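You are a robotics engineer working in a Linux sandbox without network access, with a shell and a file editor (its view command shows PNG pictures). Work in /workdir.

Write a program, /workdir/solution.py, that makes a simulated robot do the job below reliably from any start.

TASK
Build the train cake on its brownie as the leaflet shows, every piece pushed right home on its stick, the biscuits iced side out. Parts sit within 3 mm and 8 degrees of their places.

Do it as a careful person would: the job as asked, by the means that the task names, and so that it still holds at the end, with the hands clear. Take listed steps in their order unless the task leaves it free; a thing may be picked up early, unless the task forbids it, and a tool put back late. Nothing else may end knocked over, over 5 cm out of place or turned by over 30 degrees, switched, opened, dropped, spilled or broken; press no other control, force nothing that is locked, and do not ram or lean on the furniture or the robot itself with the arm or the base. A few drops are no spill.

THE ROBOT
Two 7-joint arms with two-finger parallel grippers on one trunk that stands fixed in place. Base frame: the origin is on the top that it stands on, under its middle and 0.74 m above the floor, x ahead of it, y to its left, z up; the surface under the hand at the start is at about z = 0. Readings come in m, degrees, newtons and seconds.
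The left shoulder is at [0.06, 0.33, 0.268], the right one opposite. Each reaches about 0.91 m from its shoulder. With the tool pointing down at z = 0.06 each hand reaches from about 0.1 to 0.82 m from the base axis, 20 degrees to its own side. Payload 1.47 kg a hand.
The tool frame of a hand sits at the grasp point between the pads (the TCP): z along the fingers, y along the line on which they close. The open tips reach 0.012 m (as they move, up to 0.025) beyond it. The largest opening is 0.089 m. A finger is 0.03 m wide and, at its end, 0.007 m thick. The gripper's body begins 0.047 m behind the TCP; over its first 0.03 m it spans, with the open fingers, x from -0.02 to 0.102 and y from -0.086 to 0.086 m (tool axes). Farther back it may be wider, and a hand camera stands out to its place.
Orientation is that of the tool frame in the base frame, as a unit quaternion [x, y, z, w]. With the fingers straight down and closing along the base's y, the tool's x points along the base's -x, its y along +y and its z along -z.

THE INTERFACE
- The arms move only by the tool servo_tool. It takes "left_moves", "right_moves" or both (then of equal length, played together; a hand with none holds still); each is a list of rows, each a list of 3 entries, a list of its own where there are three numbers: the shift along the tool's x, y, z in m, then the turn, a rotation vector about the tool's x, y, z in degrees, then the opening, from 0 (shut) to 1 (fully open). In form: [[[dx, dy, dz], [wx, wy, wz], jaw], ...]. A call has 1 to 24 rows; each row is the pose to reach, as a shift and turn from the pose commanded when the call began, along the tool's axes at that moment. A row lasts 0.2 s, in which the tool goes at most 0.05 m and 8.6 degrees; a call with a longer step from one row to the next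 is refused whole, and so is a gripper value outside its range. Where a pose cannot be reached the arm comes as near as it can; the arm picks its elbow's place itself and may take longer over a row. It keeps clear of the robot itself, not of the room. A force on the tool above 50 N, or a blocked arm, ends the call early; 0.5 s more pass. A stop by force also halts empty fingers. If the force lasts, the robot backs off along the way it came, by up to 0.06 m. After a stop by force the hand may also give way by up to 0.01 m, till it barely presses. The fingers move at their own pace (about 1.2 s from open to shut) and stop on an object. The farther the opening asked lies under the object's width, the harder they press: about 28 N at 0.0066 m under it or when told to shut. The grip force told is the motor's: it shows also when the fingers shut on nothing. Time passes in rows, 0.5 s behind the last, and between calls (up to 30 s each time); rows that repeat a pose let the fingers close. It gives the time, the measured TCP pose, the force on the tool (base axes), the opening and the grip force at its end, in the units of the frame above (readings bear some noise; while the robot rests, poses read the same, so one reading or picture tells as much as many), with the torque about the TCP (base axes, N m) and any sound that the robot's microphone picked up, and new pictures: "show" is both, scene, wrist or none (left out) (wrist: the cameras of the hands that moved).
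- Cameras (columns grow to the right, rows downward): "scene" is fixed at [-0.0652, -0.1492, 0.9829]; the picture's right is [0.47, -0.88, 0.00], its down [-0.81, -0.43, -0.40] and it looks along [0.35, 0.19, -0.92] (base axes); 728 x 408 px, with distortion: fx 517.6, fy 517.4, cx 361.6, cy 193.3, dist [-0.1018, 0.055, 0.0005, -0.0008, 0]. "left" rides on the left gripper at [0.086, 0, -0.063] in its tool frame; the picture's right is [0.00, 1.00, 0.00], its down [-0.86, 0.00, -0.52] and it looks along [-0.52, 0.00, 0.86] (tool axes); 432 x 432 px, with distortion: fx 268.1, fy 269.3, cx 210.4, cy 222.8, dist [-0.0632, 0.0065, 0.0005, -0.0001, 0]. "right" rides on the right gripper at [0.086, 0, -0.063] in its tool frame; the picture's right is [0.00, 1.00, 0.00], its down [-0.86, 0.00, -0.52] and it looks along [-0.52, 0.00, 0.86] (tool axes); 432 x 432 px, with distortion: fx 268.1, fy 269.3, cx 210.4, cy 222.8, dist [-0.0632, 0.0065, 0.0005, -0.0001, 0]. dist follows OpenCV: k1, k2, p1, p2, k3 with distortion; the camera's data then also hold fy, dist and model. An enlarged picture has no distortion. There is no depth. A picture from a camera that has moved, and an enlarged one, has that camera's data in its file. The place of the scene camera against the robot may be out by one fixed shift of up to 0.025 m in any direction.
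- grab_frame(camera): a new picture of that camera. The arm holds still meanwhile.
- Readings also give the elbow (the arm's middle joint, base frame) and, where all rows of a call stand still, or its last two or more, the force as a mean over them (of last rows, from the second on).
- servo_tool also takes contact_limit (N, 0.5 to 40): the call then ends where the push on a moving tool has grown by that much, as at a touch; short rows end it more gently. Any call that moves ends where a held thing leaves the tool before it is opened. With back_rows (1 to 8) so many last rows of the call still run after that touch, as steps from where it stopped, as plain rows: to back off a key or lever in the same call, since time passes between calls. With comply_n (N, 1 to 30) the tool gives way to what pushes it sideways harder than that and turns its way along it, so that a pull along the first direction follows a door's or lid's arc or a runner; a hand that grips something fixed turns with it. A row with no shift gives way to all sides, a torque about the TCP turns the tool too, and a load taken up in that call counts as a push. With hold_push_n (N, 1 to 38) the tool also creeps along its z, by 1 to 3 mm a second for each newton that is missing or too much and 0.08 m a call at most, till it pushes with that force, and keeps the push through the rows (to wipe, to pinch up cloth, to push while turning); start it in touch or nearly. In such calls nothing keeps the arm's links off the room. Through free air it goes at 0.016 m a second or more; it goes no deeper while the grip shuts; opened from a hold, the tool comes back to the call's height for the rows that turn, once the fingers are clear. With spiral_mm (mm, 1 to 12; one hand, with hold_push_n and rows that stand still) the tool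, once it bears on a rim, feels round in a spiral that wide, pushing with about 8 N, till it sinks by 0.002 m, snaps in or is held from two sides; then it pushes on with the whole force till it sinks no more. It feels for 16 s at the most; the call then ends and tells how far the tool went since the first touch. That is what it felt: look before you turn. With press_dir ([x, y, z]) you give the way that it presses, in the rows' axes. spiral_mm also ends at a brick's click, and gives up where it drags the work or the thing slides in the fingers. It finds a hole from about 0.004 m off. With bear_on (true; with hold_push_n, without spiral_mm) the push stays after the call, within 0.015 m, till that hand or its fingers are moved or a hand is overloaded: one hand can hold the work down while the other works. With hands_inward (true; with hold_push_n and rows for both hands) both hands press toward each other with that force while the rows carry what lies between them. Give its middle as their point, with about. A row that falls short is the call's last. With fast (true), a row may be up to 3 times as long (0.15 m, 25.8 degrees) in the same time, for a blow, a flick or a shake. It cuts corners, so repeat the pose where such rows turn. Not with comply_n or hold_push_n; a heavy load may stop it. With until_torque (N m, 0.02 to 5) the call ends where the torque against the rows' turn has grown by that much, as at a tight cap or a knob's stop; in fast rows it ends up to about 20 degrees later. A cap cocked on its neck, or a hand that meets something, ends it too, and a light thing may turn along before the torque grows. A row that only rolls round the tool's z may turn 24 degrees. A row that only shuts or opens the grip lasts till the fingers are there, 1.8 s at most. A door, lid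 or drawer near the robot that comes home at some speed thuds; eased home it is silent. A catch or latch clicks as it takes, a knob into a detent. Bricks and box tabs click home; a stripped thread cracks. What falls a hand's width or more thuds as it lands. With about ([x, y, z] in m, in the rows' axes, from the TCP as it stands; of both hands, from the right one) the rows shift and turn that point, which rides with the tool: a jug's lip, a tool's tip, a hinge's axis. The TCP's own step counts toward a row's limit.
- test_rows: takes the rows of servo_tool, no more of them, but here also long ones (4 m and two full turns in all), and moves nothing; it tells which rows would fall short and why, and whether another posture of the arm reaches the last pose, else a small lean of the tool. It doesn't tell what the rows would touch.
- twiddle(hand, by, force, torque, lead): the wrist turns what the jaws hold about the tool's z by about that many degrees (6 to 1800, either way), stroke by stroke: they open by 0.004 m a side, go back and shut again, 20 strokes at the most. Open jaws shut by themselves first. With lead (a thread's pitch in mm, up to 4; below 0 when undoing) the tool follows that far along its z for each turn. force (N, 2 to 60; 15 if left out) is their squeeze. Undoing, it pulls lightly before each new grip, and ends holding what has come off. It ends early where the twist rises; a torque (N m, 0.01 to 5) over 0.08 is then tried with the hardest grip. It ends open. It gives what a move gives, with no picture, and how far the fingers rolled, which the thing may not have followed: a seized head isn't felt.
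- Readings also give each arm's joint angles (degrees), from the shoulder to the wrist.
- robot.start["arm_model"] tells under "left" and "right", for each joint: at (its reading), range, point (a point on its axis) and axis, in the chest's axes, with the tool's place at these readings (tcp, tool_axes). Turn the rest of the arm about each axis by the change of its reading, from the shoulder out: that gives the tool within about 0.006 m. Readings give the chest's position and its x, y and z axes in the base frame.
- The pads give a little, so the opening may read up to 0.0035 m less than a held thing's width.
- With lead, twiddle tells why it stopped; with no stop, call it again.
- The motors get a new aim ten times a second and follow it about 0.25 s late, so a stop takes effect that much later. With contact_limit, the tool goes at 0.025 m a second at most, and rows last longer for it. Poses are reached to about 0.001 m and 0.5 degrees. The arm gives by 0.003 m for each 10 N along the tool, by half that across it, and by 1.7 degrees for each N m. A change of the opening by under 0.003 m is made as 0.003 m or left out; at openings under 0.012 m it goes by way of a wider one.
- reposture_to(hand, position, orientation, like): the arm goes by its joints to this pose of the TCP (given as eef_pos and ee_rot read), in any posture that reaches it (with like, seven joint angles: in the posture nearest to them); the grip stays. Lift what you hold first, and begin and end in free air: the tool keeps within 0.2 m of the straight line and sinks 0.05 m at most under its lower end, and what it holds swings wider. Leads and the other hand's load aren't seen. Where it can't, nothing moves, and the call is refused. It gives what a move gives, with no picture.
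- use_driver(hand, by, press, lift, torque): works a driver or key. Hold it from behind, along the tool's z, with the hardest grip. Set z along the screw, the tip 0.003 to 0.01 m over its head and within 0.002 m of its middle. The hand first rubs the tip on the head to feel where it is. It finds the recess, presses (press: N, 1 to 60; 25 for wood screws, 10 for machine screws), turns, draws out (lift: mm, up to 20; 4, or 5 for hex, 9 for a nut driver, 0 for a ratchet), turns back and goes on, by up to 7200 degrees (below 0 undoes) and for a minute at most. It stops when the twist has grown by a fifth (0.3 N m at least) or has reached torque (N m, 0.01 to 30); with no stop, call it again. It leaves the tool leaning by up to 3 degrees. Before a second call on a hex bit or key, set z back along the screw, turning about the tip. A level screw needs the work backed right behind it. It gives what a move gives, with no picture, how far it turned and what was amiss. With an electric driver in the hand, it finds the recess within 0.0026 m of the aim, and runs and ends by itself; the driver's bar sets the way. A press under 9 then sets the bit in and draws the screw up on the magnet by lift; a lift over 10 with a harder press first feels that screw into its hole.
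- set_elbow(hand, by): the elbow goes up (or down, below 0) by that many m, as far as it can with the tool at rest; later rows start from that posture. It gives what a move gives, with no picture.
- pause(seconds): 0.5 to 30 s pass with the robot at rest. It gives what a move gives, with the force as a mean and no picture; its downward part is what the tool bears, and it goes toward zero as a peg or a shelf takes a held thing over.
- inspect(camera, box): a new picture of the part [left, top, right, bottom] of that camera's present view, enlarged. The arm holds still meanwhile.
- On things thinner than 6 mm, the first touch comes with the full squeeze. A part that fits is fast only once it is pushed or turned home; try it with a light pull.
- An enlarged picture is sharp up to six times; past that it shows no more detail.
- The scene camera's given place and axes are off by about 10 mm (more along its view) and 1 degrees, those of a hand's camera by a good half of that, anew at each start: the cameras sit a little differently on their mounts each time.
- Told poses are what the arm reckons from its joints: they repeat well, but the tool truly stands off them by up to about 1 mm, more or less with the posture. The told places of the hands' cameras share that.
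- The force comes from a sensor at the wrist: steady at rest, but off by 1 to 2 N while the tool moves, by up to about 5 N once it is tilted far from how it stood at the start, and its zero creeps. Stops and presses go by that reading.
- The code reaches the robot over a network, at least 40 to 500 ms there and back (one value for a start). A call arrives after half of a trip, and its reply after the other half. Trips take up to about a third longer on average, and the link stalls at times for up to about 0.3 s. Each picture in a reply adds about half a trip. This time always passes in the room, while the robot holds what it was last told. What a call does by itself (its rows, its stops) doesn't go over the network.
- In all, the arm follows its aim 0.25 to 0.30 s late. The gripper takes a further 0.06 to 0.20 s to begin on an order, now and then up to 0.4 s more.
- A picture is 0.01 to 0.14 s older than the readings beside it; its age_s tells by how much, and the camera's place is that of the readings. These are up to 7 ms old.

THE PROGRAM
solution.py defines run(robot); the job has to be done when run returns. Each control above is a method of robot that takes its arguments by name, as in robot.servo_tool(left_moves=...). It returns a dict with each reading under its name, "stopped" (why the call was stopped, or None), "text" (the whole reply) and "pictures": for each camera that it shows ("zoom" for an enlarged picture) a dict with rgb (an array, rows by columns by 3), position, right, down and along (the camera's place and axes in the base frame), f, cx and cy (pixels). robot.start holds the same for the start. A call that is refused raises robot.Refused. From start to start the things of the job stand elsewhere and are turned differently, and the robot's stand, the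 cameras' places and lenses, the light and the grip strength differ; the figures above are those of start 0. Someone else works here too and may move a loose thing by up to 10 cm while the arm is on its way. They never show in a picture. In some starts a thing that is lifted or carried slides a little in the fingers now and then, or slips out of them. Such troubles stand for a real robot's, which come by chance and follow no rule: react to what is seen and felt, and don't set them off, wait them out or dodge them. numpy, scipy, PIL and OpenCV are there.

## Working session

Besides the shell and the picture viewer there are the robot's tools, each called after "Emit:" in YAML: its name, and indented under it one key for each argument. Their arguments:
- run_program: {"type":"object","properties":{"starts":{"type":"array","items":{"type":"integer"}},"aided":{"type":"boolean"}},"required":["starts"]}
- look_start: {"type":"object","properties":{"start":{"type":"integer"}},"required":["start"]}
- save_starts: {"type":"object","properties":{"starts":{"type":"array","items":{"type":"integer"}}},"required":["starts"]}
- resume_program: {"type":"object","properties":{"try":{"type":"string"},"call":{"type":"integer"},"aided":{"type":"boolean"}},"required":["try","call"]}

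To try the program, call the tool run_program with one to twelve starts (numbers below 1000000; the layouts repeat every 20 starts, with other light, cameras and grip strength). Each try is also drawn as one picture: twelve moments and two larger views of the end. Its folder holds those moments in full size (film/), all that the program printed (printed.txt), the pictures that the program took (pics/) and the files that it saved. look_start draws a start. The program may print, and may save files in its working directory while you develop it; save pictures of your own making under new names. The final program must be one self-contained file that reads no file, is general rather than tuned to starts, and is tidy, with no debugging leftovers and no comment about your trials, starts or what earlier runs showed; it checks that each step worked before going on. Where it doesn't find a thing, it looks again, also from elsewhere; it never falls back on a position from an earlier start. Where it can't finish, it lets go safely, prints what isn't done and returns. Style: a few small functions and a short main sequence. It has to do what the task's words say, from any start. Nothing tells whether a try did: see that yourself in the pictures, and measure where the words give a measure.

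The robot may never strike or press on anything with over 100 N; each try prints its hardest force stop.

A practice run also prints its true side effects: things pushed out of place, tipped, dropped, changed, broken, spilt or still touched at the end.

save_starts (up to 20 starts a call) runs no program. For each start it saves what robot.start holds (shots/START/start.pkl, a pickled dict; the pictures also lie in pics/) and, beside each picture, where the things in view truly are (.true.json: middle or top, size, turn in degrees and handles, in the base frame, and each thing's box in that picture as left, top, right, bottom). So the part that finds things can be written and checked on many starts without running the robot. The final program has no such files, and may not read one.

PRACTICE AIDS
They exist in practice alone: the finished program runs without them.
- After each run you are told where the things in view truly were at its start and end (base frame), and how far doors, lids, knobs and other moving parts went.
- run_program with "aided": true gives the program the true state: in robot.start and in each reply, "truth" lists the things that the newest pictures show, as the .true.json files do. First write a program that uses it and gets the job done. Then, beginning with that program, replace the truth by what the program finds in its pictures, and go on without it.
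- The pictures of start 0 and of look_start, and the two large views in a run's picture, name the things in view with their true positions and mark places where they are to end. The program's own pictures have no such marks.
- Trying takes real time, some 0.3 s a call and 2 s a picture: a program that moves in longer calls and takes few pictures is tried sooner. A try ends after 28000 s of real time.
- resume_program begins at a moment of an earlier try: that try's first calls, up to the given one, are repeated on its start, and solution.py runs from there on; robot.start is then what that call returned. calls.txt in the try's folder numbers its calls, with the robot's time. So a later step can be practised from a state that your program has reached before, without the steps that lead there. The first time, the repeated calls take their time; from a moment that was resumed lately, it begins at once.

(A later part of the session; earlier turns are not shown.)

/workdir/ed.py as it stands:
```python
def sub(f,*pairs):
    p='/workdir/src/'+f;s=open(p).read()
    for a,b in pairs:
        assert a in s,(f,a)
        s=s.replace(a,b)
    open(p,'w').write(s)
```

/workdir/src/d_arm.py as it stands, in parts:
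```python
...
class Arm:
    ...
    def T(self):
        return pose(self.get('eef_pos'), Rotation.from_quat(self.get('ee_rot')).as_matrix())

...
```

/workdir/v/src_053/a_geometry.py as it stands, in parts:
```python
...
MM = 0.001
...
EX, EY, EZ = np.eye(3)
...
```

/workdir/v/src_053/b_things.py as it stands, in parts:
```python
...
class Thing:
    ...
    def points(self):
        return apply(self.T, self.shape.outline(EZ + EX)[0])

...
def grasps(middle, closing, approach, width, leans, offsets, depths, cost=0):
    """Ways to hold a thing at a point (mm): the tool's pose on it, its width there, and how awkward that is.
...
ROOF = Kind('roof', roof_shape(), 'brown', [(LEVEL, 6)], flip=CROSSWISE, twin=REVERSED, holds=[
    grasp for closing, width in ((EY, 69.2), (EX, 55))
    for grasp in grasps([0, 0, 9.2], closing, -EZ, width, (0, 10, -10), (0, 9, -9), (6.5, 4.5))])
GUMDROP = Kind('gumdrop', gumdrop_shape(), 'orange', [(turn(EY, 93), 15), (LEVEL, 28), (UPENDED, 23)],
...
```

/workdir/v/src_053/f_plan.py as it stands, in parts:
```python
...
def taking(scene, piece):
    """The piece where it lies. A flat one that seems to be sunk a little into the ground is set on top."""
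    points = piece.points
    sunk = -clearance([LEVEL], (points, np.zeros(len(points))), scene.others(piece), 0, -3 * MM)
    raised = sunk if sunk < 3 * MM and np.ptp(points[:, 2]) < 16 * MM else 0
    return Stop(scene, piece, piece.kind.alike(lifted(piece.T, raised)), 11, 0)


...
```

```bash
cd /workdir && cat src/a_geometry.py src/c_vision.py; cat debug.py; cat t36.py
```

```text
"""Builds the train cake: finds each piece with the hand cameras, pushes it home on its stick and checks it."""
import collections
import contextlib
import functools
import itertools

import cv2
import numpy as np
from scipy.spatial.transform import Rotation

MM = 0.001
FULL_OPENING = 0.0888
CAMERA = np.array([0.086, 0, -0.063])  # in the tool's frame
EX, EY, EZ = np.eye(3)


# ---------------------------------------------------------------- poses and solids

def unit(v):
    return v / np.maximum(np.linalg.norm(v, axis=-1, keepdims=True), 1e-12)


def across(axis):
    """Two unit vectors square to an axis and to each other."""
    u = unit(np.cross(axis, EZ if abs(axis[2]) < 0.9 else EX))
    return u, np.cross(axis, u)


def pose(position, axes=np.eye(3)):
    T = np.eye(4)
    T[:3, :3], T[:3, 3] = axes, position
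    return T


def shift(*mm):
    return pose(np.ravel(mm) * MM)


def turn(axis, degrees):
    return pose(0, Rotation.from_rotvec(axis * np.radians(degrees)).as_matrix())


def lifted(T, height):
    return pose(EZ * height) @ T


def upright(T):
    """The pose set flat on the table."""
    return pose(T[:3, 3] * [1, 1, 0]) @ turn(EZ, np.degrees(np.arctan2(T[1, 0], T[0, 0])))


def apply(T, points):
    return points @ T[:3, :3].T + T[:3, 3]


def rotvec(axes):
    return Rotation.from_matrix(axes).as_rotvec()


def apart(A, B):
    """How far two poses lie apart, in m and degrees."""
    cosine = (np.trace(A[:3, :3].T @ B[:3, :3]) - 1) / 2
    return np.linalg.norm(A[:3, 3] - B[:3, 3]), np.degrees(np.arccos(np.clip(cosine, -1, 1)))


def within(A, B, mm, degrees):
    return all(np.less(apart(A, B), (mm * MM, degrees)))


def spaced(length, step):
    """Fractions that spread points evenly along a length."""
    n = max(2, round(length / step))
    return (np.arange(n)[:, None] + 0.5) / n


inv = np.linalg.inv


class Shape:
    """Painted boxes and cones, given in mm, with points along their edges. A smooth shape shows its outline only."""

    def __init__(self, step, smooth=False):
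        self.step, self.smooth, self.boxes, self.cones, self.edges = step * MM, smooth, [], [], []
        self.low, self.high = np.full(3, np.inf), np.full(3, -np.inf)

    def grow(self, low, high):
        self.low, self.high = np.minimum(self.low, low), np.maximum(self.high, high)
        self.centre, self.radius = (self.low + self.high) / 2, np.linalg.norm(self.high - self.low) / 2

    def box(self, a, b, paint):
        low, high = np.minimum(a, b) * MM, np.maximum(a, b) * MM
        self.boxes.append((low, high, paint))
        self.grow(low, high)
        size = high - low
        for axis in np.flatnonzero(size > 2.1 * MM):
            ends = [{0} if i == axis else {0, 1} if size[i] > 1.2 * MM else {0.5} for i in range(3)]
            t = spaced(size[axis], self.step)
            for corner in itertools.product(*ends):
                self.edges.append((low + (corner + t * np.eye(3)[axis]) * size, np.eye(3)[axis] + 0 * t))

    def lathe(self, origin, axis, profile, paint, rims=()):
        """A body of revolution from (height, radius) pairs; rims are the pairs that show as an edge."""
        origin, profile = np.array(origin) * MM, np.array(profile) * MM
        for (h0, r0), (h1, r1) in zip(profile, profile[1:]):
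            self.cones.append((origin + h0 * axis, axis, h1 - h0, r0, r1, paint))
        for h, r in profile:
            self.grow(origin + h * axis - r * (1 - abs(axis)), origin + h * axis + r * (1 - abs(axis)))
        u, v = across(axis)
        for h, r in profile[list(rims)]:
            t = 2 * np.pi * spaced(max(2 * np.pi * r, 10 * self.step), self.step)
            self.edges.append((origin + h * axis + r * (np.cos(t) * u + np.sin(t) * v), np.cos(t) * v - np.sin(t) * u))

    def outline(self, eye):
        """Points and directions of all edges and of the cones' silhouettes, as seen from eye."""
        edges = list(self.edges)
        for origin, axis, length, r0, r1, _ in self.cones:
            height = (eye - origin) @ axis
            out = eye - origin - height * axis
            c = (r0 + (r1 - r0) * height / length) / max(np.linalg.norm(out), 1e-9)
            if length > 1.4 * MM and abs(c) < 0.98:
                t = spaced(length, self.step)
                for sign in (1, -1):
                    side = c * unit(out) + sign * np.sqrt(1 - c * c) * np.cross(axis, unit(out))
                    run = length * axis + (r1 - r0) * side
                    edges.append((origin + r0 * side + t * run, unit(run) + 0 * t))
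        return [np.concatenate(part) for part in zip(*edges)]

    def cast(self, eye, rays):
        """For each ray from eye: how many of its lengths away it first meets the shape, and the paint there."""
        depth, paints = np.full(len(rays), np.inf), np.full(len(rays), '', 'U8')

        def meet(t, hit, paint):
            hit = hit & (t > 0) & (t < depth)
            depth[hit], paints[hit] = t[hit], paint

        with np.errstate(all='ignore'):
            for low, high, paint in self.boxes:
                a, b = (low - eye)[:, None] / rays.T, (high - eye)[:, None] / rays.T
                near, far = np.minimum(a, b), np.maximum(a, b)
                near = np.maximum(np.maximum(near[0], near[1]), near[2])
                meet(near, (near < far[0]) & (near < far[1]) & (near < far[2]), paint)
            squared = (rays * rays).sum(1)
            for origin, axis, length, r0, r1, paint in self.cones:
                eye_h, ray_h, slope = (eye - origin) @ axis, rays @ axis, (r1 - r0) / length
                out, eye_r = eye - origin - eye_h * axis, r0 + slope * eye_h
                a, b, c = squared - ray_h ** 2, rays @ out, out @ out
                A, B = a - (slope * ray_h) ** 2, b - eye_r * slope * ray_h
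                t = (-B - np.sqrt(B * B - A * (c - eye_r ** 2))) / A
                meet(t, abs(eye_h + t * ray_h - length / 2) <= length / 2, paint)
                for h, r in ((0, r0), (length, r1)):
                    t = (h - eye_h) / ray_h
                    meet(t, (a * t + 2 * b) * t + c <= r * r, paint)
        return depth, paints

    def distance(self, points):
        """How far points lie outside the shape (below 0: inside). Mere markings are left out."""
        def outside(*beyond):
            return np.sqrt(sum(np.maximum(b, 0) ** 2 for b in beyond)) + np.minimum(np.maximum.reduce(beyond), 0)

        found = [outside(*(abs(points - (low + high) / 2) - (high - low) / 2).T)
                 for low, high, _ in self.boxes if min(high - low) > 1.1 * MM]
        for origin, axis, length, r0, r1, _ in self.cones:
            if length > 1.1 * MM:
                h = (points - origin) @ axis
                r = np.sqrt(np.maximum(((points - origin) ** 2).sum(1) - h * h, 0))
                found.append(outside(abs(h - length / 2) - length / 2, r - np.interp(h, (0, length), (r0, r1))))
        return np.minimum.reduce(found)


# ---------------------------------------------------------------- seeing

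# Hue, its half width, and the ranges of saturation and value.
PAINTS = {'white': (0, 190, -1, 0.1, 0.28, 9), 'dark': (0, 190, -1, 9, -1, 0.33), 'hole': (0, 190, -1, 9, -1, 0.33),
          'brown': (355, 33, 0.045, 9, -1, 0.68), 'blue': (215, 14, 0.14, 9, 0.1, 9), 'tan': (33, 7.5, 0.11, 9, 0.07, 9),
          'green': (128, 28, 0.14, 9, 0.08, 9), 'yellow': (54, 16, 0.12, 9, 0.2, 9), 'red': (0, 11, 0.17, 9, 0.15, 9),
          'pink': (338, 22, 0.06, 0.38, 0.42, 9), 'orange': (23.5, 6.5, 0.16, 9, 0.35, 9),
          'wafer': (34, 6, 0.2, 9, 0.07, 9), 'glass': (205, 25, 0.04, 0.45, 0.25, 9), 'pale': (0, 190, -1, 0.4, -1, 9)}


def hues(tones):
    return cv2.cvtColor(np.maximum((tones / 16) ** 2 - 6, 0.5) / 255, cv2.COLOR_RGB2HSV)


def has_paint(hsv, paint):
    """How well colours agree with a paint, from 0 to 1."""
    hue, width, s0, s1, v0, v1 = PAINTS[paint]
    h, s, v = np.moveaxis(hsv, -1, 0)
    margins = [(width - abs((h - hue + 180) % 360 - 180)) / (2 + width / 4),
               (s - s0) * 16, (s1 - s) * 12, (v - v0) * 10, (v1 - v) * 10]
    return np.prod([np.clip(margin + 0.5, 0, 1) for margin in margins], axis=0)


def white_balance(picture):
    """Channel gains that make the commonest colour, that of the table and the boards, grey."""
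    rgb = cv2.blur(picture['rgb'][:280], (5, 5)).reshape(-1, 3).astype(float) + 1
    shares = (rgb / rgb.mean(1, keepdims=True))[(rgb.mean(1) > 70) & (rgb.max(1) < 245)]
    return 1 / np.median(shares, axis=0)


def camera_pose(picture):
    axes = np.array([picture['right'], picture['down'], picture['along']]).T
    return pose(picture['position'], Rotation.from_matrix(axes).as_matrix())


def sample(image, uv):
    rows = uv.reshape(len(uv), -1, 2).astype(np.float32)
    found = cv2.remap(image, rows, None, cv2.INTER_LINEAR, borderMode=cv2.BORDER_REPLICATE)
    return found.reshape(uv.shape[:-1] + image.shape[2:])


class View:
    """A picture of a hand camera, freed of distortion and colour cast, with the hand that stands in it."""

    def __init__(self, picture, eye, balance, hand):
        rgb, self.f, self.middle = picture['rgb'], picture['f'], np.array([picture['cx'], picture['cy']]) - 0.5
        if 'dist' in picture:
            K = np.array([[self.f, 0, self.middle[0]], [0, self.f, self.middle[1]], [0, 0, 1]])
            told = K + np.diag([0, picture['fy'] - self.f, 0])
            rgb = cv2.undistort(rgb, told, np.array(picture['dist']), None, K)
        self.tone = cv2.GaussianBlur(np.sqrt(rgb * balance + 6, dtype=np.float32) * 16, (0, 0), 0.7)
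        self.told, self.hand, self.masks = camera_pose(picture), hand, {}
        self.T = self.told @ eye

    @property
    def eye(self):
        return self.T[:3, 3]

    def project(self, points):
        seen = apply(inv(self.T), points)
        return self.middle + self.f * seen[..., :2] / np.maximum(seen[..., 2:], MM)

    def painted(self, paint, uv):
        """How well the picture agrees with a paint at these pixels, from 0 to 1."""
        if paint not in self.masks:
            self.masks[paint] = (255 * has_paint(hues(self.tone), paint)).astype(np.uint8)
        return sample(self.masks[paint], uv) / 255

    def frames(self, uv):
        return ((uv > 4) & (uv < np.array(self.tone.shape[1::-1]) - 5)).all(-1)

    def shows(self, points, others):
        """Which points lie in the picture, hidden neither by the hand nor by the other things."""
        shown = self.frames(self.project(points))
        for thing in [*self.hand, *others]:
            rays, toward = points - self.eye, thing.centre - self.eye
            near = shown & (toward @ toward - (unit(rays) @ toward) ** 2 < thing.shape.radius ** 2)
            if near.any():
                shown[near] = thing.cast(self.eye, rays[near])[0] > 0.995
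        return shown


def visible_edges(thing, view, others):
    """The thing's edge points that a view shows, their directions, and the paints on either side."""
    points, tangents = thing.shape.outline(apply(inv(thing.T), view.eye))
    points, tangents = apply(thing.T, points), tangents @ thing.T[:3, :3].T
    sideways = np.cross(unit(points - view.eye), tangents)
    keep = view.shows(points, others) & (np.linalg.norm(sideways, axis=1) > 0.3)
    points, tangents, sideways = points[keep], tangents[keep], unit(sideways[keep]) * 0.4 * MM
    (near, left), (far, right) = [thing.cast(view.eye, unit(points + s - view.eye)) for s in (-sideways, sideways)]
    keep = np.maximum(near, far) > np.linalg.norm(points - view.eye, axis=1) - 1.2 * MM
    keep &= (left != right) | (not thing.shape.smooth)
    return points[keep], tangents[keep], left[keep], right[keep]


def match_edges(view, points, tangents, left, right, reach):
    """Looks across each edge point for the step between its paints. Gives directions, offsets (px) and weights."""
    uv = view.project(points)
    along = unit(view.project(points + 1e-4 * tangents) - uv)
    normal = along[:, ::-1] * [-1, 1]
    span = max(2, reach * view.f / np.median(np.linalg.norm(points - view.eye, axis=1)))
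    steps = np.arange(-int(2 * span) - 6, int(2 * span) + 7) / 2
    lines = uv[:, None] + steps[:, None] * normal[:, None]
    tones = sum(sample(view.tone, lines + k * along[:, None]) for k in (-1.5, 0, 1.5)) / 3
    hsv, agree = hues(tones), np.zeros((len(uv), len(steps) - 8))
    for paint in {*left, *right} - {''}:
        i = (left == paint) | (right == paint)
        mask, on_left, on_right = has_paint(hsv[i], paint), (left[i] == paint)[:, None], (right[i] == paint)[:, None]
        before, after = mask[:, :-8], mask[:, 8:]
        agree[i] += (1 * on_left - on_right) * (before - after) + 0.3 * before * after * (on_left & on_right | (paint == 'pale'))
    agree = np.clip(agree, -0.12, 1) + 0.15
    slope = np.linalg.norm(tones[:, 4:-2] - tones[:, 2:-4], axis=2)
    a, b, c, steps = slope[:, :-2], slope[:, 1:-1], slope[:, 2:], steps[4:-4]
    merit = np.minimum(b, 25) * agree * ((b >= a) & (b > c)) * np.exp(-0.6 * (steps / span) ** 2)
    best = np.arange(len(uv)), merit.argmax(1)
    offset = steps[best[1]] + 0.25 * (a - c)[best] / np.minimum((a - 2 * b + c)[best], -1e-6)
    weight = np.clip((b[best] - 2) / 8, 0, 1) * (merit[best] > 0) * agree[best]
    return normal, np.where(weight > 0, offset, 0), weight


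def edge_misses(thing, view, others, reach):
    """For each edge point: how it moves with the thing and with the camera, its miss (m), weight and agreement."""
    points, *edges = visible_edges(thing, view, others)
    if len(points) < 5:
        return np.zeros((0, 15))
    normal, offset, weight = match_edges(view, points, *edges, reach)
    seen = apply(inv(view.T), points)
    miss = offset * seen[:, 2] / view.f
    push = np.c_[normal, -(normal * seen[:, :2]).sum(1) / seen[:, 2]]
    outward = push @ view.T[:3, :3].T
    agrees = (weight > 0.1) & ((abs(miss) < 0.6 * MM) | (abs(offset) < 0.7))
    return np.c_[outward, np.cross(points - thing.T[:3, 3], outward), -push, -np.cross(seen, push), miss, weight, agrees]


def fit(thing, views, others, doubt, reaches, axes=np.eye(3), calibrate=False):
    """Moves a thing till its edges lie on those in the views. Gives it and the share of edges that agree.

    doubt holds how far it may be off, in mm along and degrees about the axes; reaches, how far (mm) each round
    looks. With calibrate, the camera's place on its hand is fitted too, and the views are moved with it.
    """
    both, prior, T = np.kron(np.eye(2), axes), np.diag([1e3 if calibrate else 1e16] * 12), thing.T
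    prior[:6, :6] = both @ np.diag((doubt * np.repeat([MM, np.pi / 180], 3)) ** -2.0) @ both.T
    for reach in np.array(reaches) * MM:
        table = np.vstack([np.zeros((0, 15))] + [edge_misses(thing.at(T), view, others, reach) for view in views])
        J, (miss, weight, agrees), x = table[:, :12], table[:, 12:].T, np.zeros(12)
        pull = prior @ np.r_[(thing.T - T)[:3, 3], rotvec(thing.T[:3, :3] @ inv(T[:3, :3])), np.zeros(6)]
        for width in np.array([1.5, 0.8, 0.5, 0.4, 0.4]) * reach:
            trust = weight / (1 + ((miss - J @ x) / width) ** 2) ** 2 / max(0.5 * MM, reach / 3) ** 2
            x = np.linalg.solve(prior + J.T @ (J * trust[:, None]), pull + J.T @ (trust * miss))
        T = pose(T[:3, 3] + x[:3], Rotation.from_rotvec(x[3:6]).as_matrix() @ T[:3, :3])
        for view in views * calibrate:
            view.T = view.T @ pose(x[6:9], Rotation.from_rotvec(x[9:]).as_matrix())
    return thing.at(T), agrees.sum() / max(len(agrees), min(len(thing.points) / 4, 100))


def fan(view, thing, n):
    """A square of n by n rays from the camera that covers a thing."""
    grid, (u, v) = np.linspace(-1.15, 1.15, n) * thing.shape.radius, across(unit(thing.centre - view.eye))
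    return (thing.centre - view.eye + grid[:, None, None] * u + grid[:, None] * v).reshape(-1, 3)


def right_way_round(thing, views, others):
    """How much better the colours suit a thing than the same thing flipped, where the two differ; from -1 to 1."""
    rival, votes = thing.at(thing.T @ thing.kind.flips[-1]), [0] * 8
    for view in views:
        rays = fan(view, thing, 120)
        (depth, paints), (_, rivals) = thing.cast(view.eye, rays), rival.cast(view.eye, rays)
        differ = np.flatnonzero((paints != rivals) & (paints != '') & (rivals != ''))
        points = view.eye + rays[differ] * depth[differ, None]
        shown = view.shows(points, others)
        for pair in set(zip(paints[differ][shown], rivals[differ][shown])):
            uv = view.project(points[shown & (paints[differ] == pair[0]) & (rivals[differ] == pair[1])])
            votes.extend(view.painted(pair[0], uv) - view.painted(pair[1], uv))
    return np.mean(votes)


def roll_by_holes(T, view):
    """The boiler's pose, rolled till its top holes lie on the dark spots in a view, and how dark these are."""
    t = 2 * np.pi * spaced(12, 1)
    rings = MM * np.array([[[x, 0, 25.8] + r * (np.cos(t) * EX + np.sin(t) * EY) for x in (27, -27)] for r in (1.8, 4.8)])
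    rolls = np.linspace(-25, 25, 101)
    tones = [sample(view.tone, view.project(apply(T @ turn(EX, roll), rings)))[..., 1] for roll in rolls]
    contrasts = np.array([np.mean(1 - hole.mean(1) / np.median(rim, 1)) for hole, rim in tones])
    roll = np.average(rolls, weights=np.maximum(contrasts - contrasts.max() + 0.2, 0))
    return T @ turn(EX, roll), contrasts.max()


def likeness(thing, views, others, shifts=np.zeros((1, 3))):
    """How well the views' colours agree with the thing, from -1 to 1, for each shift of it."""
    n = 26 if len(shifts) > 1 else 64
    sums = np.zeros((4, len(shifts)))
    for view in views:
        rays = fan(view, thing, n)
        depth, paints = thing.cast(view.eye, rays)
        on = paints != ''
        near = cv2.dilate(on.reshape(n, n).astype(np.uint8), np.ones((n // 7 | 1,) * 2)).ravel() > 0
        points = view.eye + rays * np.where(on, depth, 1)[:, None]
        shown = near & view.shows(points, others)
        moved = view.project(thing.centre + shifts) - view.project(thing.centre)
        for paint in set(paints[shown]) - {'hole', 'pale'}:
            uv = view.project(points[shown & (paints == paint)]) + moved[:, None]
            weight = view.frames(uv) * (np.mean(paints[on] == paint) ** -0.35 if paint else 1) / n ** 2
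            row = 0 if paint else 2
            sums[row] += (weight * view.painted(paint or thing.kind.paint, uv)).sum(1)
            sums[row + 1] += weight.sum(1)
    return sums[0] / (sums[1] + 0.06) - 0.7 * sums[2] / (sums[3] + 0.01)


def refine(guess, views, others):
    """Fits a resting thing from a rough guess, both ways round. Gives the better and its merit, from 0 to 1."""
    reaches = np.clip(0.45 * min(guess.shape.high - guess.shape.low) / MM, 4, 12) * np.array([1, 1, 0.7, 0.5, 0.3])
    reaches = np.r_[reaches, 1.2, 0.7]
    finds = [fit(guess.at(guess.T @ flip), views, others, (8, 8, 3, 4, 4, 15), reaches) for flip in guess.kind.flips]
    finds = [(thing, np.sqrt(quality * max(0, likeness(thing, views, others)[0]))) for thing, quality in finds]
    finds.sort(key=lambda find: -find[1])
    if len(views) < 5 and finds[0][1] > .3: note('      flips', *[f[1] for f in finds], right_way_round(finds[0][0], views, others))
    close = len(finds) > 1 and finds[1][1] > 0.8 * finds[0][1]
    return finds[1 if close and right_way_round(finds[0][0], views, others) < 0 else 0]


def seeds(kind, rest, views, others, middle, span):
    """The places, within span of the middle, where the views agree best on the paint that the kind shows from above."""
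    centre, paint = apply(rest, kind.heart), kind.icing if kind.icing and rest[2, 2] > 0.99 else kind.paint
    step = kind.shape.radius / 6
    x, y = np.meshgrid(*[np.arange(m - s, m + s, step) for m, s in zip(middle, span)])
    points = np.c_[x.ravel(), y.ravel(), np.full(x.size, centre[2])]
    painted, seen = np.zeros((2, x.size))
    for view in views:
        uv = view.project(points.reshape(x.shape + (3,)))
        shown = view.shows(points, [])
        painted, seen = painted + shown * view.painted(paint, uv).ravel(), seen + shown
    share = painted / (seen + 0.7)
    for thing in others:
        share[share > 0.1] *= thing.distance(points[share > 0.1]) > 3 * MM
    share = cv2.GaussianBlur(share.reshape(x.shape), (0, 0), 2.2)
    peaks = np.flatnonzero((share == cv2.dilate(share, np.ones((7, 7)))) & (share > 0.08))
    return points[peaks[np.argsort(-share.flat[peaks])[:12]]]


def facing(views, point, count):
    """The views that show a point best."""
    framing = [view for view in views if view.shows(point[None], [])[0]]
    return sorted(framing, key=lambda view: np.linalg.norm(view.eye - point))[:count]


def likeliest(guess, views, yaws, step):
    """A guess at each yaw, shifted to where it suits the views' colours best, with its likeness; the best first."""
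    shifts, tries = np.array(list(itertools.product(range(-4, 5), range(-4, 5), [0]))) * step, []
    for yaw in yaws:
        turned = guess.at(pose(guess.heart) @ turn(EZ, yaw) @ pose(-guess.heart) @ guess.T)
        likes = likeness(turned, views, [], shifts)
        tries.append((turned.at(pose(shifts[likes.argmax()]) @ turned.T), likes.max()))
    return sorted(tries, key=lambda guess: -guess[1])


def sharpest(guesses, views, others):
    """Of several rough guesses at one thing, the one whose edges suit the views best."""
    guesses = [likeliest(guess, views, [0], guess.shape.radius / 25)[0][0] for guess in guesses]
    return max(guesses, key=lambda guess: fit(guess, views, others, (8, 8, 3, 4, 4, 15), (5, 4, 2.5, 1.2))[1])


def search(kind, views, others, middle=(0.38, 0), span=(0.28, 0.58), enough=0.53):
    """Looks for a kind of thing in its ways of resting, till a find has enough merit. Gives the best and its merit.

    A later, less usual way of resting has to suit the views clearly better than an earlier one.
    """
    best = None, 0
    for rest in kind.rests:
        rival = 1.12 * best[1]
        guesses, yaws = [], range(0, 360, 360 if kind.round and abs(rest[2, 2]) > 0.99 else 20)
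        for seed in seeds(kind, rest, views, others, middle, span):
            guess, near = Thing(kind.shape, pose(seed - apply(rest, kind.heart)) @ rest, kind), facing(views, seed, 5)
            guess, *turned = [guess for guess, _ in likeliest(guess, near, yaws, kind.shape.radius / 7)[:7]]
            guess, like = likeliest(guess, near, (-10, -5, 0, 5, 10), kind.shape.radius / 25)[0]
            if like > 0.2 and not guess.overlaps(others):
                guesses.append((like, [guess] + turned, near))
        for _, turned, near in sorted(guesses, key=lambda guess: -guess[0])[:4]:
            guess = sharpest(turned, near, others)
            thing, merit = refine(guess, facing(views, guess.centre, 8), others)
            merit *= np.interp(abs(thing.heart - guess.heart)[2] / MM, (6, 14), (1, 0.7))
            if merit > max(best[1], rival) and not thing.overlaps(others):
                best = thing, merit
        if best[1] > enough:
            break
    return best


def search_brownie(views, others):
    """Looks for the brownie by the outline of its blue track. Gives the best find and its merit."""
    corner, step, finds = np.array([0.05, -0.5, 0.012]), 2 * MM, [(None, 0)]
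    points = corner + step * np.stack(np.meshgrid(range(300), range(500), [0]), -1)[:, :, 0]
    for view in views:
        uv = view.project(points)
        blue = (view.painted('blue', uv) * view.frames(uv) > 0.5).astype(np.uint8)
        blue = cv2.morphologyEx(blue, cv2.MORPH_CLOSE, np.ones((9, 9)))
        for contour in cv2.findContours(blue, cv2.RETR_EXTERNAL, cv2.CHAIN_APPROX_SIMPLE)[0]:
            middle, sides, angle = cv2.minAreaRect(contour)
            if abs(np.sort(sides) * step - (0.149, 0.238)).max() < 0.045:
                T = pose(np.r_[corner[:2] + np.array(middle) * step, 0]) @ turn(EZ, angle + 90 * np.argmax(sides))
                finds.append(refine(Thing(CHASSIS.shape, T, CHASSIS), views, others))
    return max(finds, key=lambda find: find[1])


def find_board(wheel, views, others):
    """The board in whose holder a large wheel stands."""
    x, y, _ = -wheel.T[:3, 2]
    T = pose(wheel.T[:3, 3] * [1, 1, 0]) @ turn(EZ, np.degrees(np.arctan2(y, x))) @ shift(80, 0, 0)
    views = facing(views, T[:3, 3], 8)
    finds = [fit(Thing(board_shape(side), T), views, others, (5, 5, 1, 0.3, 0.3, 4), (8, 6, 4, 3, 2, 1)) for side in (1, -1)]
    board, quality = max(finds, key=lambda find: find[1])
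    return board.at(upright(board.T)), quality




# ---------------------------------------------------------------- development only
import time as _time, pickle as _pickle
_D = {}
_N = [0]; _T0 = _time.time(); _LOG = open('log.txt', 'w')


def _fmt(x, previous):
    if isinstance(x, Thing):
        if isinstance(previous, Thing):
            return 'd' + _fmt(pose((previous.T - x.T)[:3, 3], previous.T[:3, :3] @ inv(x.T[:3, :3])), None)
        return '@' + _fmt(x.centre * 1e3, None)
    if isinstance(x, np.ndarray) and x.shape == (4, 4):
        if x[2, 2] < -0.2:
            return '<%s az %.0f lean %.0f to %.0f>' % (_fmt(x[:3, 3] * 1e3, None), np.degrees(np.arctan2(x[1, 0], x[0, 0])), np.degrees(np.arccos(min(1, -x[2, 2]))), np.degrees(np.arctan2(-x[1, 2], -x[0, 2])))
        return '<%s %s>' % (_fmt(x[:3, 3] * 1e3, None), _fmt(np.degrees(rotvec(x[:3, :3])), None))
    if isinstance(x, (np.ndarray, list)) and np.ndim(x): return '[' + ' '.join('%.1f' % v for v in x) + ']'
    if isinstance(x, (float, np.floating, np.ndarray)): return '%.2f' % x
    return str(x)


def note(*items, level=1):
    print('%4.0f' % (_time.time() - _T0), *[_fmt(x, p) for x, p in zip(items, (None,) + items)], file=_LOG, flush=True)


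def dump(view, things, others=()):
    im = np.clip((view.tone / 16) ** 2 - 6, 0, 255).astype(np.uint8).copy()
    for t in things:
        for u, v in view.project(visible_edges(t, view, others)[0]):
            cv2.circle(im, (int(u * 16), int(v * 16)), 12, (0, 255, 255), -1, cv2.LINE_AA, 4)
    _N[0] += 1
    tag = lambda t: (t.kind.name if t.kind else None, t.T)
    _D[_N[0]] = dict(told=view.told, T=view.T, f=view.f, hand=(view.hand[0].T, view.hand[0].shape.boxes[0][0][1] * 2), load=[tag(t) for t in view.hand[1:]], things=[tag(t) for t in things], others=[tag(t) for t in others], eye=inv(view.told) @ view.T, balance=view.balance)
    _pickle.dump(_D, open('dumps.pkl', 'wb'))
    cv2.imwrite('d%03d.jpg' % _N[0], im[..., ::-1]); print('     (d%03d)' % _N[0], file=_LOG)
cv2.setNumThreads(1)
try:
    import threadpoolctl; threadpoolctl.threadpool_limits(1)
except Exception as _e:
    import os as _os; print('threads', _os.environ.get('OMP_NUM_THREADS'), _os.environ.get('OPENBLAS_NUM_THREADS'), file=_LOG)

_init = View.__init__
def _init2(self, picture, eye, balance, hand):
    _init(self, picture, eye, balance, hand); self.balance = balance
View.__init__ = _init2

_run = run
def run(robot):
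    try:
        _run(robot)
    except Exception:
        import traceback; print(traceback.format_exc(), file=_LOG, flush=True); print('CRASH, see log')
from t14 import *
import t14
def chain(sc,p,st):
    out=[]
    for _ in range(3):
        start=taking(sc,p)
        for short in sorted(st.shorts,reverse=p.kind is CAB):
            end=seating(sc,p,st,short)
            if plan:=choose(sc,start,end): return out+['SEAT short %g '%short+desc(plan,(start,end))]
        if plan:=choose_laying(sc,p,start): out.append('lay');p.T=plan.places[1]
        else: break
    return out+['FAIL']
for n in map(int,sys.argv[2:]):
    for k in map(int,sys.argv[1].split(',')):
        try: sc,p,st=scene(n,k);t=time.time()
        except ValueError: continue
        print(n,np.round(sc.train[0].T[:2,3]*1e3),st.name,' -> '.join(chain(sc,p,st)),'%.0fs'%(time.time()-t),flush=True)
```

```bash
cd /workdir && export OMP_NUM_THREADS=1 OPENBLAS_NUM_THREADS=1 && cat t14.py | head -60 && (timeout 280 python t36.py 9 0 1 2 3 4 5 6 7 8 9 > v/roof_before.txt 2>&1; cat v/roof_before.txt)
```

```text
"""planner chains from every rest: t14.py LAYOUT STEPINDEX [rests]"""
from dev import *
class R:
    start=pickle.load(open('/workdir/shots/0/start.pkl','rb'))
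def scene(n,k):
    sc=Scene(R);sc.reaches=lambda *a:True
    TT=true_things(n);sc.train=[t for t in TT if t.kind is CHASSIS];sc.fixed+=[t for t in TT if t.kind in(None,LEAFLET)];sc.loose=[t for t in TT if t.kind not in(None,LEAFLET,CHASSIS)]
    if not any(t.kind is FUNNEL for t in sc.loose): sc.loose.append(Thing(FUNNEL.shape,shift(350,300,6)@FUNNEL.rests[0],FUNNEL))
    for st in STEPS[:k+1]:
        seat=st.base(sc).T@st.seat;p=min([t for t in sc.loose if t.kind is st.kind],key=lambda t:apart(t.T,seat)[0])
        if st is STEPS[k]: return sc,p,st
        p.T=seat;sc.loose.remove(p);sc.train.append(p)
def desc(plan,stops):
    g=plan.grasp;out=plan.arm.side[0]+' g%s c%.1f'%(np.round(inv(g.T)[[0,2],3]*1e3).astype(int),g.cost)
    for s,pl in zip(stops,plan.places):
        T=pl@g.T;gi=[i for i,x in enumerate(s.grasps) if x is g][0];pi=np.argmin(abs(s.places-pl).sum((1,2)))
        out+=' (az %.0f lean %.0f s%.1f c%.1f)'%(np.degrees(np.arctan2(T[1,0],T[0,0])),np.degrees(np.arccos(min(1,-T[2,2]))),plan.arm.strain(T),s.crowds[gi,pi])
    return out
def chain(sc,p,st):
    out=[]
    for _ in range(3):
        start=taking(sc,p)
        for short in sorted(st.shorts,reverse=p.kind is CAB):
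            end=seating(sc,p,st,short)
            if plan:=choose(sc,start,end): return out+['SEAT short %g '%short+desc(plan,(start,end))]
        for (i,rest),yaws in itertools.product(enumerate(p.kind.rests),((90,-90),(60,120,-60,-120))):
            end=laying(sc,p,rest,yaws)
            if plan:=choose(sc,start,end): out.append('lay%d '%i+desc(plan,(start,end)));p.T=plan.places[1];break
        else: break
    return out+['FAIL']
if __name__=='__main__':
    n,k=int(sys.argv[1]),int(sys.argv[2])
    for i in (map(int,sys.argv[3:]) if len(sys.argv)>3 else range(len(STEPS[k].kind.rests))):
        for yaw in (20,130):
            sc,p,st=scene(n,k);t=time.time()
            if i>=0:
                rest=p.kind.rests[i];rest=pose([0,0,-p.at(rest).points[:,2].min()]-p.at(rest).centre*[1,1,0])@rest
                p.T=pose(roomy_spots(sc,p)[0])@turn(EZ,yaw)@rest
            elif yaw>20: continue
            print(n,st.name,'rest',i,'yaw',yaw,' -> '.join(chain(sc,p,st)),'%.0fs'%(time.time()-t),flush=True)
0 [253.  19.] roof SEAT short 0 r g[ 0 23] c0.7 (az -32 lean 0 s0.1 c0.3) (az 1 lean 0 s0.3 c0.0) 1s
1 [313. -66.] roof SEAT short 0 r g[ 0 23] c0.7 (az -23 lean 0 s0.2 c0.3) (az 0 lean 0 s0.2 c0.0) 1s
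2 [304. -28.] roof SEAT short 0 r g[ 0 23] c0.7 (az -54 lean 0 s0.2 c0.3) (az 2 lean 0 s0.3 c0.0) 1s
3 [235.  28.] roof SEAT short 0 r g[ 0 26] c0.7 (az 24 lean 0 s0.1 c0.3) (az 96 lean 0 s0.1 c0.1) 1s
5 [321.  -4.] roof SEAT short 0 r g[ 0 23] c0.7 (az 103 lean 0 s0.3 c0.3) (az -1 lean 0 s0.3 c0.0) 1s
6 [253.  21.] roof SEAT short 0 r g[ 0 26] c0.7 (az 100 lean 0 s0.2 c0.3) (az 92 lean 0 s0.3 c0.1) 1s
7 [318.  64.] roof SEAT short 0 l g[ 0 23] c0.7 (az 7 lean 0 s0.4 c0.3) (az -1 lean 0 s0.2 c0.0) 1s
9 [260.  14.] roof SEAT short 0 r g[ 0 23] c0.7 (az -3 lean 0 s0.1 c0.3) (az -6 lean 0 s0.3 c0.0) 1s
```

```bash
cd /workdir && export OMP_NUM_THREADS=1 OPENBLAS_NUM_THREADS=1 && cat > e1.py <<'EOF'
from ed import sub
sub('b_things.py',("""    grasp for closing, width in ((EY, 69.2), (EX, 55))
    for grasp in grasps([0, 0, 9.2], closing, -EZ, width, (0, 10, -10), (0, 9, -9), (6.5, 4.5))])""",
"""    grasp for closing, width in ((EY, 69.2), (EX, 55)) for depth in (7.8, 6.3, 4.5)
    for grasp in grasps([0, 0, 9.2], closing, -EZ, width, (0, 10, -10), (0, 9, -9), [depth], 2 * (7.8 - depth))])"""))
sub('f_plan.py',("raised = sunk if sunk < 3 * MM and np.ptp(points[:, 2]) < 16 * MM else 0","raised = sunk if sunk < 3 * MM and abs(piece.T[2, 2]) > 0.95 and not piece.kind.soft else 0"))
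EOF
PYTHONPATH=. python e1.py && ./build.sh && timeout 280 python t36.py 9 0 1 2 3 4 5 6 7 8 9 10 11 12 13 14 15 16 17 18 19; head -30 dev.py
```

```text
0 [253.  19.] roof SEAT short 0 r g[ 0 19] c0.0 (az -32 lean 0 s0.1 c2.4) (az 1 lean 0 s0.3 c0.1) 1s
1 [313. -66.] roof SEAT short 0 r g[ 0 19] c0.0 (az -23 lean 0 s0.2 c2.4) (az 0 lean 0 s0.2 c0.1) 1s
2 [304. -28.] roof SEAT short 0 r g[ 0 19] c0.0 (az -54 lean 0 s0.2 c2.4) (az 2 lean 0 s0.3 c0.1) 1s
3 [235.  28.] roof SEAT short 0 r g[ 0 19] c0.0 (az -66 lean 0 s0.2 c2.4) (az 6 lean 0 s0.2 c0.1) 1s
5 [321.  -4.] roof SEAT short 0 r g[ 0 19] c0.0 (az 103 lean 0 s0.3 c2.4) (az -1 lean 0 s0.3 c0.1) 1s
6 [253.  21.] roof SEAT short 0 r g[-9 19] c0.7 (az 10 lean 0 s0.1 c2.4) (az 2 lean 0 s0.3 c0.1) 1s
7 [318.  64.] roof SEAT short 0 l g[ 0 19] c0.0 (az 7 lean 0 s0.4 c2.4) (az -1 lean 0 s0.2 c0.1) 1s
9 [260.  14.] roof SEAT short 0 r g[ 0 19] c0.0 (az -3 lean 0 s0.1 c2.4) (az -6 lean 0 s0.3 c0.1) 1s
10 [320. -87.] roof SEAT short 0 r g[ 0 19] c0.0 (az -87 lean 0 s0.2 c2.4) (az -2 lean 0 s0.2 c0.1) 1s
11 [250.  64.] roof SEAT short 0 r g[ 0 19] c0.0 (az 93 lean 0 s0.1 c2.4) (az -1 lean 0 s0.4 c0.1) 1s
13 [262.  24.] roof SEAT short 0 r g[ 0 19] c0.0 (az 12 lean 0 s0.1 c2.4) (az -2 lean 0 s0.3 c0.1) 1s
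14 [270.  25.] roof SEAT short 0 r g[ 0 19] c0.0 (az 5 lean 0 s0.1 c2.4) (az 0 lean 0 s0.3 c0.1) 1s
15 [255.  93.] roof SEAT short 0 r g[ 0 19] c0.0 (az 114 lean 0 s0.3 c2.4) (az 2 lean 0 s0.5 c0.1) 1s
18 [ 335. -120.] roof SEAT short 0 r g[ 0 19] c0.0 (az 23 lean 0 s0.1 c2.4) (az 4 lean 0 s0.2 c0.1) 1s
19 [325.  26.] roof SEAT short 0 r g[ 0 23] c0.0 (az 1 lean 0 s0.1 c2.4) (az 88 lean 0 s0.4 c0.9) 1s
import pickle,json,glob,time,sys
from mont import mont
exec(''.join(open(f).read() for f in sorted(glob.glob('/workdir/src/*.py'))))
note=lambda *a,**k:None
np.set_printoptions(precision=2,suppress=True,linewidth=200)
def truth(n):
    out={}
    for f in glob.glob(f'/workdir/shots/{n%20}/pics/*.true.json'):
        for t in json.load(open(f))['things']: out[(t['name'],tuple(t['centre']))]=t
    return list(out.values())
def true_things(n):
    out=[]
    for t in truth(n):
        c,Y,nm=np.array(t['centre']),turn(EZ,t['yaw']-90),t['name']
        P=pose(c)@Y
        if 'chassis' in nm: out.append(Thing(CHASSIS.shape,P@shift(0,0,-69),CHASSIS))
        for key,k in(('large',LARGE),('small',SMALL),('ring',RING),('chocolate biscuit',BISCUIT)):
            if nm.startswith(key): out.append(Thing(k.shape,P@turn(EY,90),k))
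        if 'boiler' in nm: out.append(Thing(BOILER.shape,P@shift(-8,0,-.5),BOILER))
        if 'cab' in nm: out.append(Thing(CAB.shape,P@shift(0,0,-34),CAB))
        if 'roof' in nm: out.append(Thing(ROOF.shape,P@shift(0,0,-11),ROOF))
        if 'gum' in nm: out.append(Thing(GUMDROP.shape,P@turn(EY,-t['tilt']),GUMDROP))
        if 'funnel' in nm: out.append(Thing(FUNNEL.shape,P@turn(EY,t['tilt'])@shift(0,0,-10),FUNNEL))
        if 'board' in nm: out.append(Thing(board_shape(1 if 'first' in nm else -1),P@turn(EZ,180)@shift(0,0,-16)))
        if 'leaflet' in nm: out.append(Thing(leaflet_shape(40),P@turn(EZ,180)@shift(-96.5,0,-133)@turn(EY,-60),LEAFLET))
    return out
def overlay(view,things,scale=2,others=None):
    im=cv2.resize(np.clip((view.tone/16)**2-6,0,255).astype(np.uint8),None,fx=scale,fy=scale,interpolation=cv2.INTER_CUBIC)
    for t in things:
        P=visible_edges(t,view,[o for o in (things if others is None else others) if o is not t])[0]
```

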